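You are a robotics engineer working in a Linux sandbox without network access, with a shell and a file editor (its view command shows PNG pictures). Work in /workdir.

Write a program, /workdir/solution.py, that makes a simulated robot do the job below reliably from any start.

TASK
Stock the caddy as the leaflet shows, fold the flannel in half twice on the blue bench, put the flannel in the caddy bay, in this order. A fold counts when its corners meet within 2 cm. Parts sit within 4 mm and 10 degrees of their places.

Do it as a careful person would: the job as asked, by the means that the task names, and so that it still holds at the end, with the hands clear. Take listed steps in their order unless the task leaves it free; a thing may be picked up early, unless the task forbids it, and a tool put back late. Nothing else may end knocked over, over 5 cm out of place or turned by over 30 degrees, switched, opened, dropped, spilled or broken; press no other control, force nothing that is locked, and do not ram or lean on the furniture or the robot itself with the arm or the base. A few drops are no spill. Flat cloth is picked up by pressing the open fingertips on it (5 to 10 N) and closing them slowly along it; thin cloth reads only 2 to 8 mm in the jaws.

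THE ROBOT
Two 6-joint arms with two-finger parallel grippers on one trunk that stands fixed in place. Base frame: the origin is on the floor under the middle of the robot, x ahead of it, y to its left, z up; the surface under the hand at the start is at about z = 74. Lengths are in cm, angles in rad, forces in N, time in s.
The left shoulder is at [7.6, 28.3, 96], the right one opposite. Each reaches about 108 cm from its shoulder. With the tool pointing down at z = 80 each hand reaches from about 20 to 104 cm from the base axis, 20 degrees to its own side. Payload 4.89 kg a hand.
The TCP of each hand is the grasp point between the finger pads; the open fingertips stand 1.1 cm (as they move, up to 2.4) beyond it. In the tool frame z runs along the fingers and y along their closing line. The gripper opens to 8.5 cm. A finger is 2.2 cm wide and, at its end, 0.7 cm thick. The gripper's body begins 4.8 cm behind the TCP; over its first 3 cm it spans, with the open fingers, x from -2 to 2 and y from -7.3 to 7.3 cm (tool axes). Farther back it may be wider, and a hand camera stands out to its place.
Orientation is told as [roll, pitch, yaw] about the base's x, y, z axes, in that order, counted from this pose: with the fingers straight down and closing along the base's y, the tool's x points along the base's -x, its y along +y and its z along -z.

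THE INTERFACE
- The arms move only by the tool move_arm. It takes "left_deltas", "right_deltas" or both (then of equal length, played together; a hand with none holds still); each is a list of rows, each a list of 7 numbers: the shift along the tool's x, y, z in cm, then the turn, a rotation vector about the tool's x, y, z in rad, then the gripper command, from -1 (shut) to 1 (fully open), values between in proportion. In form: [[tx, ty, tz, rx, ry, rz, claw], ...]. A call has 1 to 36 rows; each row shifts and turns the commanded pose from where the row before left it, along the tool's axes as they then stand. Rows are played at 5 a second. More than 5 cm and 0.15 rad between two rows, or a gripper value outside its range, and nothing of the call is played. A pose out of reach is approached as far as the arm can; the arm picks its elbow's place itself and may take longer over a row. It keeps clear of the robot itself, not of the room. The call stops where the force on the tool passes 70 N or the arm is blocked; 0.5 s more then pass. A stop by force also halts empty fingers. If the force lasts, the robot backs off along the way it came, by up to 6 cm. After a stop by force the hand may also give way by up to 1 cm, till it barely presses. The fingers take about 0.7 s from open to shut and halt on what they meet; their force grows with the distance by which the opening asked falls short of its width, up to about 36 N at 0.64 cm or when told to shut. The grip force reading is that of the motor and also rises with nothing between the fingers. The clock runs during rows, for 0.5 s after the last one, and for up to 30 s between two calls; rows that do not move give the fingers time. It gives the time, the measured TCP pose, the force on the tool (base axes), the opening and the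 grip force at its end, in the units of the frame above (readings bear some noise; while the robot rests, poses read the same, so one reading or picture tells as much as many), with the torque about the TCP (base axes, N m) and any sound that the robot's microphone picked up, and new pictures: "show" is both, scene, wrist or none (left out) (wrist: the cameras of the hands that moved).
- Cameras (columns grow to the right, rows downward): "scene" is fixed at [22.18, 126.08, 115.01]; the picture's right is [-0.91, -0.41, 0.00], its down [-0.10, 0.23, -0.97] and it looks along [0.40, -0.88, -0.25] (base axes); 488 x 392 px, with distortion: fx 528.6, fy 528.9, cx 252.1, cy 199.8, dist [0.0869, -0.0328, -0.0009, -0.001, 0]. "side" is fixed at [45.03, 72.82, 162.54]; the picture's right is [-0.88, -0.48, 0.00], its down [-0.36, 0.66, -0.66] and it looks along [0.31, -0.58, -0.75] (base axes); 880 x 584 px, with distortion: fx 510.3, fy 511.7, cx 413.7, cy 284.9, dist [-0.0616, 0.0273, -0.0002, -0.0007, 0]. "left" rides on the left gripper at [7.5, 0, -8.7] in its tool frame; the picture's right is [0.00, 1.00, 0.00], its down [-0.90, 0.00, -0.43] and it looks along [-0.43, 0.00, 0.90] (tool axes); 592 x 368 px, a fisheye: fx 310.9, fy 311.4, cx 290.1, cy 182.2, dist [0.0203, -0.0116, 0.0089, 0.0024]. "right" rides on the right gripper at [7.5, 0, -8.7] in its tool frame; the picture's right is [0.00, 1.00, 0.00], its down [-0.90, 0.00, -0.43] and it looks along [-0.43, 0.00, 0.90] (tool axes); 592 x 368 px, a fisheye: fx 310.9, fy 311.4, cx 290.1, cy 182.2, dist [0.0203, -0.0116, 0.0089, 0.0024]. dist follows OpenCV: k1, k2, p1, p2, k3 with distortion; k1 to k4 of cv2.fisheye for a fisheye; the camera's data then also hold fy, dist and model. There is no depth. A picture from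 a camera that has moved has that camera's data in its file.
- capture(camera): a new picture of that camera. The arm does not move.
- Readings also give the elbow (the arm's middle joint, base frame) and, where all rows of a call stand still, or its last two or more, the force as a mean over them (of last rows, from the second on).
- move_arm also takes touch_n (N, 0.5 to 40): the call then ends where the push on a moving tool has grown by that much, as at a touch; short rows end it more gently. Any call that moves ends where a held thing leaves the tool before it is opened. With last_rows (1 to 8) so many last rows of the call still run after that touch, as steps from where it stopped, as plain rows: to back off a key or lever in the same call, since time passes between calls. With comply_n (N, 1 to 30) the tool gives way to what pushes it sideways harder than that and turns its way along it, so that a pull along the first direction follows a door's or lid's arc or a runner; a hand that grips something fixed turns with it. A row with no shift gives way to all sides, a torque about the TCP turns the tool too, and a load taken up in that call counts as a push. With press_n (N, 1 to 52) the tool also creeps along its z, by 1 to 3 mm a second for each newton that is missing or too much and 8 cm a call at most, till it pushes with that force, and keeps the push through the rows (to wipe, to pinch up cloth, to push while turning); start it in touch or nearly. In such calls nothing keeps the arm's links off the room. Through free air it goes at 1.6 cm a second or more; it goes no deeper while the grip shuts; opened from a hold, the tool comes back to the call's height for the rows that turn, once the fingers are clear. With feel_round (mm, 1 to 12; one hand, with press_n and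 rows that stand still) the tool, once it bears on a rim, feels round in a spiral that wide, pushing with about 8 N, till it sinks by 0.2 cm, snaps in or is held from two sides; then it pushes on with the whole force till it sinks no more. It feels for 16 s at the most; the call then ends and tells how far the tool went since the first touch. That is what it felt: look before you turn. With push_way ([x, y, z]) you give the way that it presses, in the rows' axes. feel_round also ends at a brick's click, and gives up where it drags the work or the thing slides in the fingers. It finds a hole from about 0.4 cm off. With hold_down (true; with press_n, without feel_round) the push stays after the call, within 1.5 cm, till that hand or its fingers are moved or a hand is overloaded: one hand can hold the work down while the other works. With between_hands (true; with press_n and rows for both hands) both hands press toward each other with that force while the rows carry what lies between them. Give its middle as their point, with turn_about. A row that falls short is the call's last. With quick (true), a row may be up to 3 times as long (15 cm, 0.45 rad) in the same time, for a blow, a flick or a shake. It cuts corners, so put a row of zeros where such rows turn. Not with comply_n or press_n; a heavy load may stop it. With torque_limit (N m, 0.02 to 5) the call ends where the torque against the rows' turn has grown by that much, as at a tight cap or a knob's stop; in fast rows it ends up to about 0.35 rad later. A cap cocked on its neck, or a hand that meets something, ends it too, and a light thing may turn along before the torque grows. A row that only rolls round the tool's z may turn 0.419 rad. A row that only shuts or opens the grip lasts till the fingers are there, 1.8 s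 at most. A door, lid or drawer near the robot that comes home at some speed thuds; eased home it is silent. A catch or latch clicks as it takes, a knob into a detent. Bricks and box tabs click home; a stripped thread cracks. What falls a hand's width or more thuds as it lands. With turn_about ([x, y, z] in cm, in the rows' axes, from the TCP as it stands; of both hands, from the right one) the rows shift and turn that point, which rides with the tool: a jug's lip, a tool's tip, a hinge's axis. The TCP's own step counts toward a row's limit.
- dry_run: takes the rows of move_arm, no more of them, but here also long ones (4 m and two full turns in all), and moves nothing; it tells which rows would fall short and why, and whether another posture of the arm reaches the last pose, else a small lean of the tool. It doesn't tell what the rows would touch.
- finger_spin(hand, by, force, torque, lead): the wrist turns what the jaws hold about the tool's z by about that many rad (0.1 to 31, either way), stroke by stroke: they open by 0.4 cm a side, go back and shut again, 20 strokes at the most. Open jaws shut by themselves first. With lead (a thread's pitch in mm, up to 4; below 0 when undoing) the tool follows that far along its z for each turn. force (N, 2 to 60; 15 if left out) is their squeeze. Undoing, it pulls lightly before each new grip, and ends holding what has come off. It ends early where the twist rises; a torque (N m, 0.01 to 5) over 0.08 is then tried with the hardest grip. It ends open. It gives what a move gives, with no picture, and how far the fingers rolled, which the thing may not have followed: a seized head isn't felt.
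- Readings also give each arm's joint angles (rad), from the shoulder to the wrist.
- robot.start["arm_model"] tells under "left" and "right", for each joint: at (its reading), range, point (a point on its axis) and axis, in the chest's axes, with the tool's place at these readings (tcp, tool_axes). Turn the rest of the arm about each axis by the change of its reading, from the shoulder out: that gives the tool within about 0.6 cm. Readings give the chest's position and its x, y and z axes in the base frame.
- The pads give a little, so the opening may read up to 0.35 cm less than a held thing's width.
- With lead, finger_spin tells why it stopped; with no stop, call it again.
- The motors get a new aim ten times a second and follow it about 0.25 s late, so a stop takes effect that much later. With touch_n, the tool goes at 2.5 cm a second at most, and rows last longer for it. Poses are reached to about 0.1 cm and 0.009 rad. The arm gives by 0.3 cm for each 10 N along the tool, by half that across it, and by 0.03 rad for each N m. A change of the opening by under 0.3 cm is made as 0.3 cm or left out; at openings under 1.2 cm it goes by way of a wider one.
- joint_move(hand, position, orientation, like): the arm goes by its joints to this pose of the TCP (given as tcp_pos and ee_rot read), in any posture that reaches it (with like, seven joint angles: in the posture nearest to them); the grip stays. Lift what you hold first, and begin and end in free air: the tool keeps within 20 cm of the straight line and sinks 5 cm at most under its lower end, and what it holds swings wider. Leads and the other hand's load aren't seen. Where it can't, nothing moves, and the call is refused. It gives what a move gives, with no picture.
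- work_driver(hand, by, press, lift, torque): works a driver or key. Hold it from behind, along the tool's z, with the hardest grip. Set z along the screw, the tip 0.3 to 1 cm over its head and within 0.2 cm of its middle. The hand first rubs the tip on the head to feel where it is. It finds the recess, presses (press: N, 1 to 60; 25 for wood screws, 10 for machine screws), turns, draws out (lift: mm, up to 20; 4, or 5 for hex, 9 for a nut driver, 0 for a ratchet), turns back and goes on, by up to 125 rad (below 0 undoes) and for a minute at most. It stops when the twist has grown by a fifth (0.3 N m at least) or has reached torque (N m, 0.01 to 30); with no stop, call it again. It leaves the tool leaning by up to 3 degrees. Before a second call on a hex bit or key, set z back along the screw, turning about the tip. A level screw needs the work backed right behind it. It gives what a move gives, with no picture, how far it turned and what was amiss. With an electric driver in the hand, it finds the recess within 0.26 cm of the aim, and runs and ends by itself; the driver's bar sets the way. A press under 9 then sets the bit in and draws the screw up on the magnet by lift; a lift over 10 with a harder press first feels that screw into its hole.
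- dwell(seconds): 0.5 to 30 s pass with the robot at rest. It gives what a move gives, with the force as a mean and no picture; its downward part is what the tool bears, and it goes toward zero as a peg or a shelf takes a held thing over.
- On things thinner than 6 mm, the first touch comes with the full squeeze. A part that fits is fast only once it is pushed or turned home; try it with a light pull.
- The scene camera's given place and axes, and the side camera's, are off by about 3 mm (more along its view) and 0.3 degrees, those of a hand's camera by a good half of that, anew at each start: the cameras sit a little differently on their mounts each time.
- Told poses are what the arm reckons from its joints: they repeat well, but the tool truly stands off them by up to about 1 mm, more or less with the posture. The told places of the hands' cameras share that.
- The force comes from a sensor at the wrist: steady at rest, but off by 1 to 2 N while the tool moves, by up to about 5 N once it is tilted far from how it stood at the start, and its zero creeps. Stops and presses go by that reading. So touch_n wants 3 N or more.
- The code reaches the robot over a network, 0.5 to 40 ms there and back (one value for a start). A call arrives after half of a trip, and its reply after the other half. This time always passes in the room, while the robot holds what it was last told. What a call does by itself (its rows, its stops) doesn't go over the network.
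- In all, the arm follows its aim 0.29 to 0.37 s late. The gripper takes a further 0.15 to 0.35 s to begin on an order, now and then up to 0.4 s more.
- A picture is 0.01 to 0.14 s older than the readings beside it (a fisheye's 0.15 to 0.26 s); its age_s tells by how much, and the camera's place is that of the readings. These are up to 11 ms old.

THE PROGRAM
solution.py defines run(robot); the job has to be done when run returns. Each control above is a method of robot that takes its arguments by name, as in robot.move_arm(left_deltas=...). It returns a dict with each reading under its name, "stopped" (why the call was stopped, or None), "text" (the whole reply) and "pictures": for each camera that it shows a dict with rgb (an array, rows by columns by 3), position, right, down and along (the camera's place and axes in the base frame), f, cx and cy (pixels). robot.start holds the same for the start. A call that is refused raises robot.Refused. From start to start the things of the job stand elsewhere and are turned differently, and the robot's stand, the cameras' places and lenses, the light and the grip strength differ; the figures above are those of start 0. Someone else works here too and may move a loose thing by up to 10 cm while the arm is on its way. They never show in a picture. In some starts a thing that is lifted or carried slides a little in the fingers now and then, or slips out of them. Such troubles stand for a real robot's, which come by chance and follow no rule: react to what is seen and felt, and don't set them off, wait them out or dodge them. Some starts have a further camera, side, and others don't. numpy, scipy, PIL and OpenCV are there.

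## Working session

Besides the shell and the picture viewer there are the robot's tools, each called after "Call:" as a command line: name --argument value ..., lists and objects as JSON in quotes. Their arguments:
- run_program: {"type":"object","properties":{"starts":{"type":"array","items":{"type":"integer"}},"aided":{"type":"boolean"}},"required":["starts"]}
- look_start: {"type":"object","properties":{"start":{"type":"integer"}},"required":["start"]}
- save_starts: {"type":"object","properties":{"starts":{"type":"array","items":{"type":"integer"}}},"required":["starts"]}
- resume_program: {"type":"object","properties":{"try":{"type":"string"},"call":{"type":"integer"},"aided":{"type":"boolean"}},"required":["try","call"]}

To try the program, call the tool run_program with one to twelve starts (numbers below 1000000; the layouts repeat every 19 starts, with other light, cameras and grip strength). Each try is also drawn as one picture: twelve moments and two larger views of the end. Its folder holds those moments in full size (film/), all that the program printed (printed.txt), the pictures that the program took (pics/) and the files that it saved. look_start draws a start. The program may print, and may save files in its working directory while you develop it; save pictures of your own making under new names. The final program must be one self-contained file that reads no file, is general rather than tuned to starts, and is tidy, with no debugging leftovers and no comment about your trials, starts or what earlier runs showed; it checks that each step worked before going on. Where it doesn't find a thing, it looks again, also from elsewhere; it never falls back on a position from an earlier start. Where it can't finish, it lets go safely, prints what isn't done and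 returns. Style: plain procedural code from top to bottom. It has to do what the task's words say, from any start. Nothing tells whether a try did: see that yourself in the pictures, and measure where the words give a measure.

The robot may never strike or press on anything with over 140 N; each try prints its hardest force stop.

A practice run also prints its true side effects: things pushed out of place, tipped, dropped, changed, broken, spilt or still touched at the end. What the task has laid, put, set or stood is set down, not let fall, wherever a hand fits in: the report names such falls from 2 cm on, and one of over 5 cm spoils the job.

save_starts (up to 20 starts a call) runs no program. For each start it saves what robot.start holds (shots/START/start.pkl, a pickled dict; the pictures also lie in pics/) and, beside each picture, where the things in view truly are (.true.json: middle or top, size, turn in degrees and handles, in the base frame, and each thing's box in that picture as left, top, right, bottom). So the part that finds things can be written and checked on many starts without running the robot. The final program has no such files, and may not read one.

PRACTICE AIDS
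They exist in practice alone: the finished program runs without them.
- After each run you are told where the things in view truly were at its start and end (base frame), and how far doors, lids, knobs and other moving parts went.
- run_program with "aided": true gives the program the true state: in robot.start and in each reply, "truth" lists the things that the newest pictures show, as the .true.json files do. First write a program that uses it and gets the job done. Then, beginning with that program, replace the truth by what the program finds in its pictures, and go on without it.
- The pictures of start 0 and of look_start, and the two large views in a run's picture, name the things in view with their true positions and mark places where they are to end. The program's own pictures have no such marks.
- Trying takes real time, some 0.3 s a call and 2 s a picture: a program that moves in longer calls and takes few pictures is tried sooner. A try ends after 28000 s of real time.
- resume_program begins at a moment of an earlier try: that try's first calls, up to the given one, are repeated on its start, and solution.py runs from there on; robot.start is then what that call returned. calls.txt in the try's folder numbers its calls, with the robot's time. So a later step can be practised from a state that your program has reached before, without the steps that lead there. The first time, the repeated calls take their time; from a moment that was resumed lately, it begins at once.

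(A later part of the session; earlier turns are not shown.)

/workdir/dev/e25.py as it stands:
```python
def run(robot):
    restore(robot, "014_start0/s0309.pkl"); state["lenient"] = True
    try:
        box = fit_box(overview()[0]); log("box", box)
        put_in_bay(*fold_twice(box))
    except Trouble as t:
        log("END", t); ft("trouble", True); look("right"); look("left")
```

View /workdir/v/a.png

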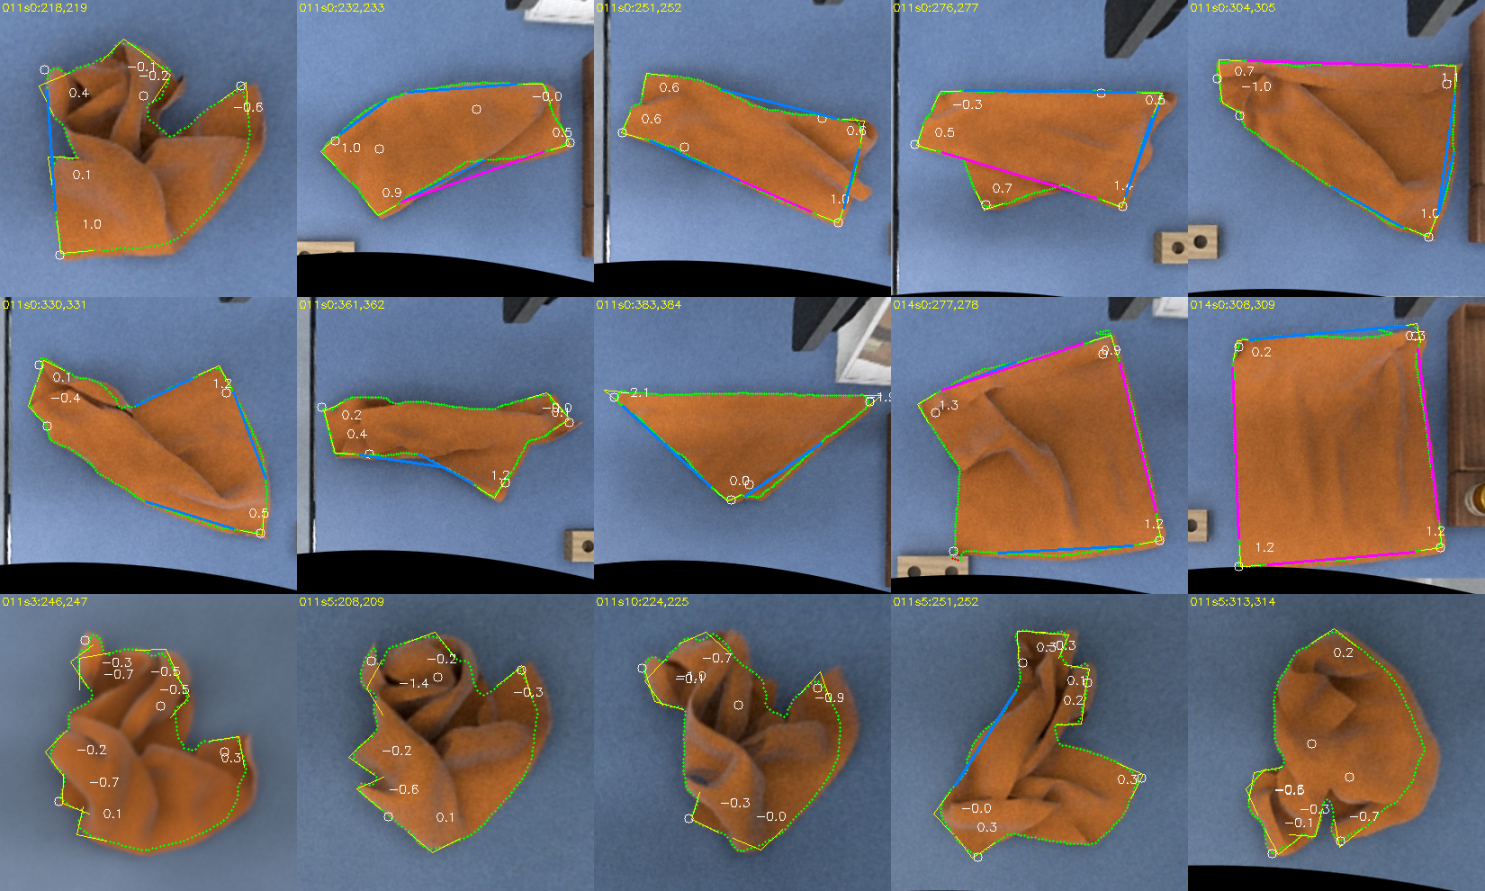

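```bash
cd /workdir; wc -l src/*.py dev/tlib.py dev/e26.py dev/e25.py
```

```text
  375 src/a_core.py
  108 src/b_caddy.py
  145 src/c_parts.py
  285 src/d_stock.py
  176 src/e_flannel.py
  199 src/f_handle.py
  139 src/g_spread.py
  153 src/h_fold.py
   29 dev/tlib.py
   36 dev/e26.py
    7 dev/e25.py
 1652 total
```

```bash
cd /workdir; cat src/a_core.py
```

```text
"""Stock the shoe-shine caddy, spread and fold the flannel, and lay it in the caddy's bay.

Lengths are in cm, angles in rad, all in the base frame. Everything is found with the hand cameras.
"""
import math
import time, pickle  #DEV

import cv2
import numpy as np
from scipy import ndimage
from scipy.optimize import least_squares
from scipy.spatial.transform import Rotation

BENCH_Z = 74.0
UP = np.array([0.0, 0.0, 1.0])
DOWN = np.diag([-1.0, 1.0, -1.0])
HANDS = ("left", "right")
OTHER = {"left": "right", "right": "left"}
SIDE = {"left": 1.0, "right": -1.0}
CAMERA_AT = np.array([7.5, 0.0, -8.7])
OPEN = 8.5

state = {}
np.set_printoptions(precision=2, suppress=True, linewidth=200)  #DEV
def log(*a):  #DEV
    if 'logf' in state: print(f"[{state['reply']['time']:.0f}|{state['calls']}|{time.time()-state['t0']:.0f}]", *a, file=state['logf'], flush=True)  #DEV
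def ft(tag, snap=False):  #DEV
    if snap:  #DEV
        r = state["robot"].capture(camera="scene"); state["calls"] += 1  #DEV
        if r.get("truth"): state["T"].update({t["name"]: t for t in r["truth"]})  #DEV
    f = state["T"].get("flannel")  #DEV
    if f and "own_corners" in f: c = np.array(f["own_corners"]); log("FT", tag, c.tolist(), "open", f["lies_open"], "top", f["top_z"], "sides", np.linalg.norm(c - np.roll(c, 1, 0), axis=1).round(1), np.linalg.norm(c[:2] - c[2:], axis=1).round(1)); return c  #DEV


def rel(tag, hands):  #DEV
    c = ft(tag, True)  #DEV
    if c is not None: [log("REL", tag, h, tip_of(h), opening(h)) for h in hands]  #DEV
def keep(tag):  #DEV
    pickle.dump({k: v for k, v in state.items() if k not in ("robot", "logf", "reply", "pose", "t0")}, open(f"s{state['calls']:04d}.pkl", "wb")); log("KEEP", tag, state["calls"])  #DEV
def restore(robot, path):  #DEV
    begin(robot); state.update(pickle.load(open("/workdir/runs/" + path, "rb"))); note(robot.start); state["calls"] -= 1  #DEV
class Trouble(Exception):
    """A step did not work out."""


# ---------------------------------------------------------------- geometry

def unit(v):
    return np.asarray(v, float) / (np.linalg.norm(v) + 1e-12)


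def heading(angle):
    return np.array([math.cos(angle), math.sin(angle)])


def bearing(v):
    return math.atan2(v[1], v[0])


def across(v):
    return np.array([-v[1], v[0]])


def wrap(angle, period=2 * math.pi):
    return (angle + period / 2) % period - period / 2


def at_height(xy, z):
    return np.array([xy[0], xy[1], z], float)


def spin(rotvec):
    return Rotation.from_rotvec(rotvec).as_matrix()


def angle_between(a, b):
    return Rotation.from_matrix(a.T @ b).magnitude()


def tool_axes(yaw=0.0, lean=(0.0, 0.0)):
    """Fingers down, turned by yaw, then their tips swung toward `lean` by its length."""
    return spin([lean[1], -lean[0], 0.0]) @ spin(yaw * UP) @ DOWN


def yaw_and_lean(axes):
    lean = unit(axes[:2, 2]) * math.acos(np.clip(-axes[2, 2], -1, 1))
    return bearing((spin([-lean[1], lean[0], 0.0]) @ axes @ DOWN)[:, 0]), lean


def tip_length(width):
    """How far the fingertips stand beyond the TCP at this opening."""
    return math.sqrt(5.73 ** 2 - (width / 2 - 0.54) ** 2) - 3.27


def shoulder(hand):
    return np.array([6.0, 42.0 * SIDE[hand], 96.0])


def arm_plane(hand, position, axes):
    """The wrist's place as seen from the shoulder, and the bearing of the upright plane in which the arm swings."""
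    wrist = position - 24.2 * axes[:, 2] - shoulder(hand)
    return wrist, bearing(wrist) + SIDE[hand] * math.asin(13.4 / max(np.hypot(*wrist[:2]), 30.0))


def spare_reach(hand, position, axes):
    """Length left in the arm at this pose; negative where the pose cannot be taken."""
    wrist, plane = arm_plane(hand, position, axes)
    normal = at_height(across(heading(plane)), 0)
    link = np.cross(axes[:, 2], normal)
    if np.hypot(*wrist[:2]) < 30 or np.linalg.norm(link) < 0.35 or abs(yaw_and_lean(axes)[0] - plane) > 2.8:
        return -1.0
    return 81.7 - np.linalg.norm(wrist - (wrist @ normal) * normal - 10.0 * unit(link))


def arm_balls(hand, position, axes):
    """Rows of (x, y, z, radius) that cover the gripper, its camera, the wrist and the end of the forearm."""
    wrist, plane = arm_plane(hand, position, axes)
    normal = at_height(across(heading(plane)), 0)
    link = unit(np.cross(axes[:, 2], normal))
    knee = wrist - 10.0 * link
    forearm = knee + SIDE[hand] * 13.4 * normal
    rods = [(wrist, knee - 4.0 * link, 4.5), (knee, forearm, 5.0), (forearm, 0.7 * forearm + 5.0 * UP, 4.5)]
    rods = [(start + shoulder(hand), end + shoulder(hand), radius) for start, end, radius in rods]
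    rods += [(position + axes @ start, position + axes @ end, radius) for start, end, radius in (
        ((0, -2.5, 0), (0, 2.5, 0), 2.0), ((0, -5.0, -4.5), (0, 5.0, -4.5), 2.3), ((0, 0, -8), (0, 0, -28), 4.2),
        ((4, 0, -12), CAMERA_AT, 2.5), ((-4.5, 0, -10.5), (-4.5, 0, -13), 2.2))]
    return np.vstack([np.c_[np.linspace(start, end, 6), np.full(6, radius)] for start, end, radius in rods])


def gap_between(first, second):
    """The least distance between two sets of balls."""
    return (np.linalg.norm(first[:, None, :3] - second[:, :3], axis=-1) - first[:, None, 3] - second[:, 3]).min()


def outward(hand, xy):
    return unit(np.asarray(xy)[:2] - shoulder(hand)[:2])


# ---------------------------------------------------------------- moving the arms

def note(reply):
    state["reply"] = reply
    state["calls"] += 1  #DEV
    if reply.get("truth"): state["T"].update({t["name"]: t for t in reply["truth"]})  #DEV
    for hand in HANDS:
        axes = Rotation.from_euler("xyz", reply[hand + "_ee_rot"]).as_matrix() @ DOWN
        state["pose"][hand] = (np.array(reply[hand + "_tcp_pos"], float), axes)
    return reply


def begin(robot):
    state.update(robot=robot, pose={}, mount={hand: np.zeros(6) for hand in HANDS})
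    state.update(calls=-1, T={}, t0=time.time(), logf=open("log.txt", "w"), shots=0)  #DEV
    note(robot.start)
    state["asked"] = {hand: min(opening(hand), OPEN) for hand in HANDS}


def place_of(hand):
    return state["pose"][hand][0]


def axes_of(hand):
    return state["pose"][hand][1]


def opening(hand):
    return state["reply"][hand + "_width"]


def play(tracks, **options):
    """Plays lists of (position, axes, opening), one entry a row. Tells whether nothing stopped them."""
    count = max(len(track) for track in tracks.values())
    tracks = {hand: track + track[-1:] * (count - len(track)) for hand, track in tracks.items()}
    before = dict(state["pose"])
    for first in range(0, count, 36):
        deltas = {}
        for hand, track in tracks.items():
            rows = []
            for position, axes, width in track[first:first + 36]:
                last_position, last_axes = before[hand]
                turn = Rotation.from_matrix(last_axes.T @ axes).as_rotvec()
                row = [*last_axes.T @ (position - last_position), *turn, np.clip(2 * width / OPEN - 1, -1, 1)]
                rows.append([float(value) for value in row])
                before[hand] = (position, axes)
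                state["asked"][hand] = width
            deltas[hand + "_deltas"] = rows
        reply = note(state["robot"].move_arm(**deltas, show="none", **options))
        for h in tracks: log("   mv", h, place_of(h), "err", place_of(h) - before[h][0], f"{angle_between(axes_of(h), before[h][1]):.3f}", "ypl", np.r_[yaw_and_lean(axes_of(h))], "F", reply[h + "_contact_force"], "M", np.round(100 * axes_of(h).T @ reply[h + "_moment"], 1), "w", opening(h), reply[h + "_grip_force"], (reply["stopped"] or "")[:110], options or "", [v for k, v in reply.items() if "sound" in k or "heard" in k] or "")  #DEV
        if not reply["stopped"] and max(np.linalg.norm(place_of(hand) - before[hand][0]) for hand in tracks) > 1.5: log("TEXT", reply["text"][:600].replace("\n", " "))  #DEV
        if reply["stopped"] or max(np.linalg.norm(place_of(hand) - before[hand][0]) for hand in tracks) > 2.0:
            return False
    return True


def travel(ways, step=4.0, rest=0, **options):
    """Takes the hands together through lists of (position, axes, opening); None keeps a value."""
    now = {hand: (*state["pose"][hand], state["asked"][hand]) for hand in ways}
    tracks = {hand: [] for hand in ways}
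    for index in range(max(len(way) for way in ways.values())):
        goals, count = {}, 1
        for hand, way in ways.items():
            wish = (*way[min(index, len(way) - 1)], None, None, None)
            goals[hand] = [old if new is None else new for old, new in zip(now[hand], wish)]
            turn = np.r_[yaw_and_lean(goals[hand][1])] - np.r_[yaw_and_lean(now[hand][1])]
            count = max(count, math.ceil(np.linalg.norm(goals[hand][0] - now[hand][0]) / step),
                        math.ceil((abs(turn[0]) + np.linalg.norm(turn[1:])) / 0.14))
        for hand in ways:
            start, end = (np.r_[(pose[0], *yaw_and_lean(pose[1]))] for pose in (now[hand], goals[hand]))
            for mix in np.linspace(start, end, count + 1)[1:]:
                tracks[hand].append((mix[:3], tool_axes(mix[3], mix[4:]), goals[hand][2]))
        now = goals
    return play({hand: track + track[-1:] * rest for hand, track in tracks.items()}, **options)


def move(hand, position=None, axes=None, width=None, **options):
    return travel({hand: [(position, axes, width)]}, **options)


def settle(hand, position, axes):
    """Trims away what is left of the pose error."""
    for _ in range(4):
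        tip_error = place_of(hand) - position + 5 * (axes_of(hand) - axes)[:, 2]
        if np.linalg.norm(tip_error) < 0.04 and angle_between(axes_of(hand), axes) < 0.006:
            break
        move(hand, position, axes, rest=1)


def route(hand, position, axes, height, width=None):
    """Way points that go up to `height`, across and down again."""
    start = place_of(hand)
    way = [(at_height(start, height),)] if start[2] < height - 0.5 else []
    way.append((at_height(position, max(height, position[2])), axes, width))
    return way + ([(position,)] if position[2] < height else [])


def park(*hands):
    rests = {hand: np.array([46.0, 50.0 * SIDE[hand], 104.0]) for hand in hands}
    ways = {hand: route(hand, rest, tool_axes(), BENCH_Z + 14) for hand, rest in rests.items() if np.linalg.norm(place_of(hand) - rest) > 1}
    if ways:
        travel(ways, step=4.8)


# ---------------------------------------------------------------- pictures

def mounted(view, mount):
    """The camera's place and axes, corrected for how it sits on the hand."""
    position, axes = view["told"]
    return {**view, "position": position + axes @ mount[:3], "axes": axes @ spin(mount[3:])}


def project(view, points):
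    local = (np.asarray(points, float) - view["position"]) @ view["axes"]
    radius = np.hypot(local[..., 0], local[..., 1]) + 1e-9
    angle = np.arctan2(radius, local[..., 2])
    bent = angle * np.polyval([*view["dist"][::-1], 1.0], angle ** 2)
    return view["centre"] + view["focal"] * local[..., :2] * (bent / radius)[..., None]


def rays(view, pixels):
    flat = (np.asarray(pixels, float) - view["centre"]) / view["focal"]
    bent = np.linalg.norm(flat, axis=-1) + 1e-9
    angle = bent
    for _ in range(5):
        angle = bent / np.polyval([*view["dist"][::-1], 1.0], angle ** 2)
    local = np.concatenate([flat * (np.sin(angle) / bent)[..., None], np.cos(angle)[..., None]], -1)
    return local @ view["axes"].T


def on_level(view, pixels, z):
    ray = rays(view, pixels)
    return view["position"] + ray * ((z - view["position"][2]) / np.minimum(ray[..., 2], -1e-3))[..., None]


def sample(image, pixels, outside=0.0):
    return ndimage.map_coordinates(np.asarray(image, np.float32), [pixels[..., 1], pixels[..., 0]], order=1, cval=outside)


def box_points(xs, ys, zs):
    return np.array([[x, y, z] for x in xs for y in ys for z in zs], float)


def hull_mask(view, clouds, margin=0):
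    mask = np.zeros(view["rgb"].shape[:2], np.uint8)
    for cloud in clouds:
        cv2.fillConvexPoly(mask, cv2.convexHull(np.round(project(view, cloud)).astype(np.int32)), 1)
    return cv2.dilate(mask, disc(margin)) > 0


def disc(radius):
    return cv2.getStructuringElement(cv2.MORPH_ELLIPSE, (2 * int(radius) + 1,) * 2)


def finger_clouds(position, axes, width):
    """Convex point sets that cover the fingers and their links."""
    half, tip, clouds = width / 2, tip_length(width), []
    for side in (-1, 1):
        end = box_points((-1.1, 1.1), (side * half, side * (half + 0.75)), (tip,))
        root = box_points((-1.1, 1.1), (side * half, side * (half + 1.3)), (tip - 3.8,))
        knuckle = box_points((-1.9, 1.9), (side * (half + 0.1), side * (half + 3.3)), (tip - 3.9,))
        base = box_points((-2.0, 2.0), (side * 0.5, side * 7.0), (-4.8, -7.0))
        clouds += [np.vstack([end, root]), np.vstack([knuckle, base])]
    return [position + cloud @ axes.T for cloud in clouds]


def make_view(picture, hand, pose, width):
    """A picture with its camera, and with its colours taken relative to the bench's blue."""
    axes = np.array([picture["right"], picture["down"], picture["along"]], float).T
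    view = mounted({"rgb": np.asarray(picture["rgb"]), "told": (np.array(picture["position"], float), axes),
                    "centre": np.array([picture["cx"], picture["cy"]]), "dist": list(picture["dist"]),
                    "focal": np.array([picture["f"], picture["fy"]]), "pose": pose}, state["mount"][hand])
    colour = cv2.GaussianBlur(view["rgb"].astype(np.float32), (0, 0), 0.8) + 1
    blue = (colour[..., 2] > 1.3 * colour[..., 0]) & (colour[..., 2] > 1.1 * colour[..., 1]) & (colour[..., 2] > 40)
    if blue.mean() > 0.04 or ("blue", hand) not in state:
        state["blue", hand] = np.median(colour[blue], 0) if blue.any() else np.array([70.0, 87.0, 107.0])
    colour /= state["blue", hand]
    logs = np.log(colour)
    view.update(colour=colour, red=logs[..., 0] - logs[..., 1], blue=logs[..., 2] - logs[..., 1], light=logs[..., 1])
    view["seen"] = ~hull_mask(view, finger_clouds(*pose, width), 7)
    view["bench"] = (np.abs(view["red"] - view["blue"]) < 0.2) & (np.abs(view["blue"]) < 0.14) & view["seen"]
    return view


def look(hand):
    reply = state["robot"].capture(camera=hand)
    picture = reply["pictures"][hand]
    state["calls"] += 1; state["shots"] += 1  #DEV
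    if reply.get("truth"): state["T"].update({t["name"]: t for t in reply["truth"]})  #DEV
    pickle.dump((picture, hand, state["pose"][hand], opening(hand), state["mount"][hand], reply.get("truth")), open(f"v{state['calls']:04d}.pkl", "wb"))  #DEV
    log("   look", hand)  #DEV
    return make_view(picture, hand, state["pose"][hand], opening(hand))


def camera_pose(camera, yaw=0.0, lean=(0.0, 0.0)):
    axes = tool_axes(yaw, lean)
    return np.asarray(camera, float) - axes @ CAMERA_AT, axes


# ---------------------------------------------------------------- maps of the bench

CELL = 0.25
MAP_ORIGIN = np.array([40.0, -80.0])
MAP_XY = MAP_ORIGIN + CELL * np.stack(np.mgrid[:380, :640], -1)


def to_map(view, image, z=BENCH_Z):
    points = np.concatenate([MAP_XY, np.full(MAP_XY.shape[:2] + (1,), z)], -1)
    return sample(image, project(view, points))


def map_value(grid, xy, outside=0.0):
    return sample(grid, ((np.asarray(xy)[..., :2] - MAP_ORIGIN) / CELL)[..., ::-1], outside)


def largest(mask):
    labels, count = ndimage.label(mask)
    return labels == 1 + np.argmax(np.bincount(labels.ravel())[1:]) if count else np.zeros_like(mask, bool)


def filled_hull(mask):
    hull = np.zeros(mask.shape, np.uint8)
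    if mask.any():
        cv2.fillConvexPoly(hull, cv2.convexHull(np.argwhere(mask)[:, ::-1].astype(np.int32)), 1)
    return hull > 0


def bare_bench(views):
    """Map of where some picture shows the bare blue top."""
    bare = np.any([to_map(view, view["bench"]) > 0.5 for view in views], 0).astype(np.uint8)
    return cv2.morphologyEx(cv2.morphologyEx(bare, cv2.MORPH_CLOSE, disc(1)), cv2.MORPH_OPEN, disc(2)) > 0


def depth_inside(mask):
    return ndimage.distance_transform_edt(mask) * CELL
```

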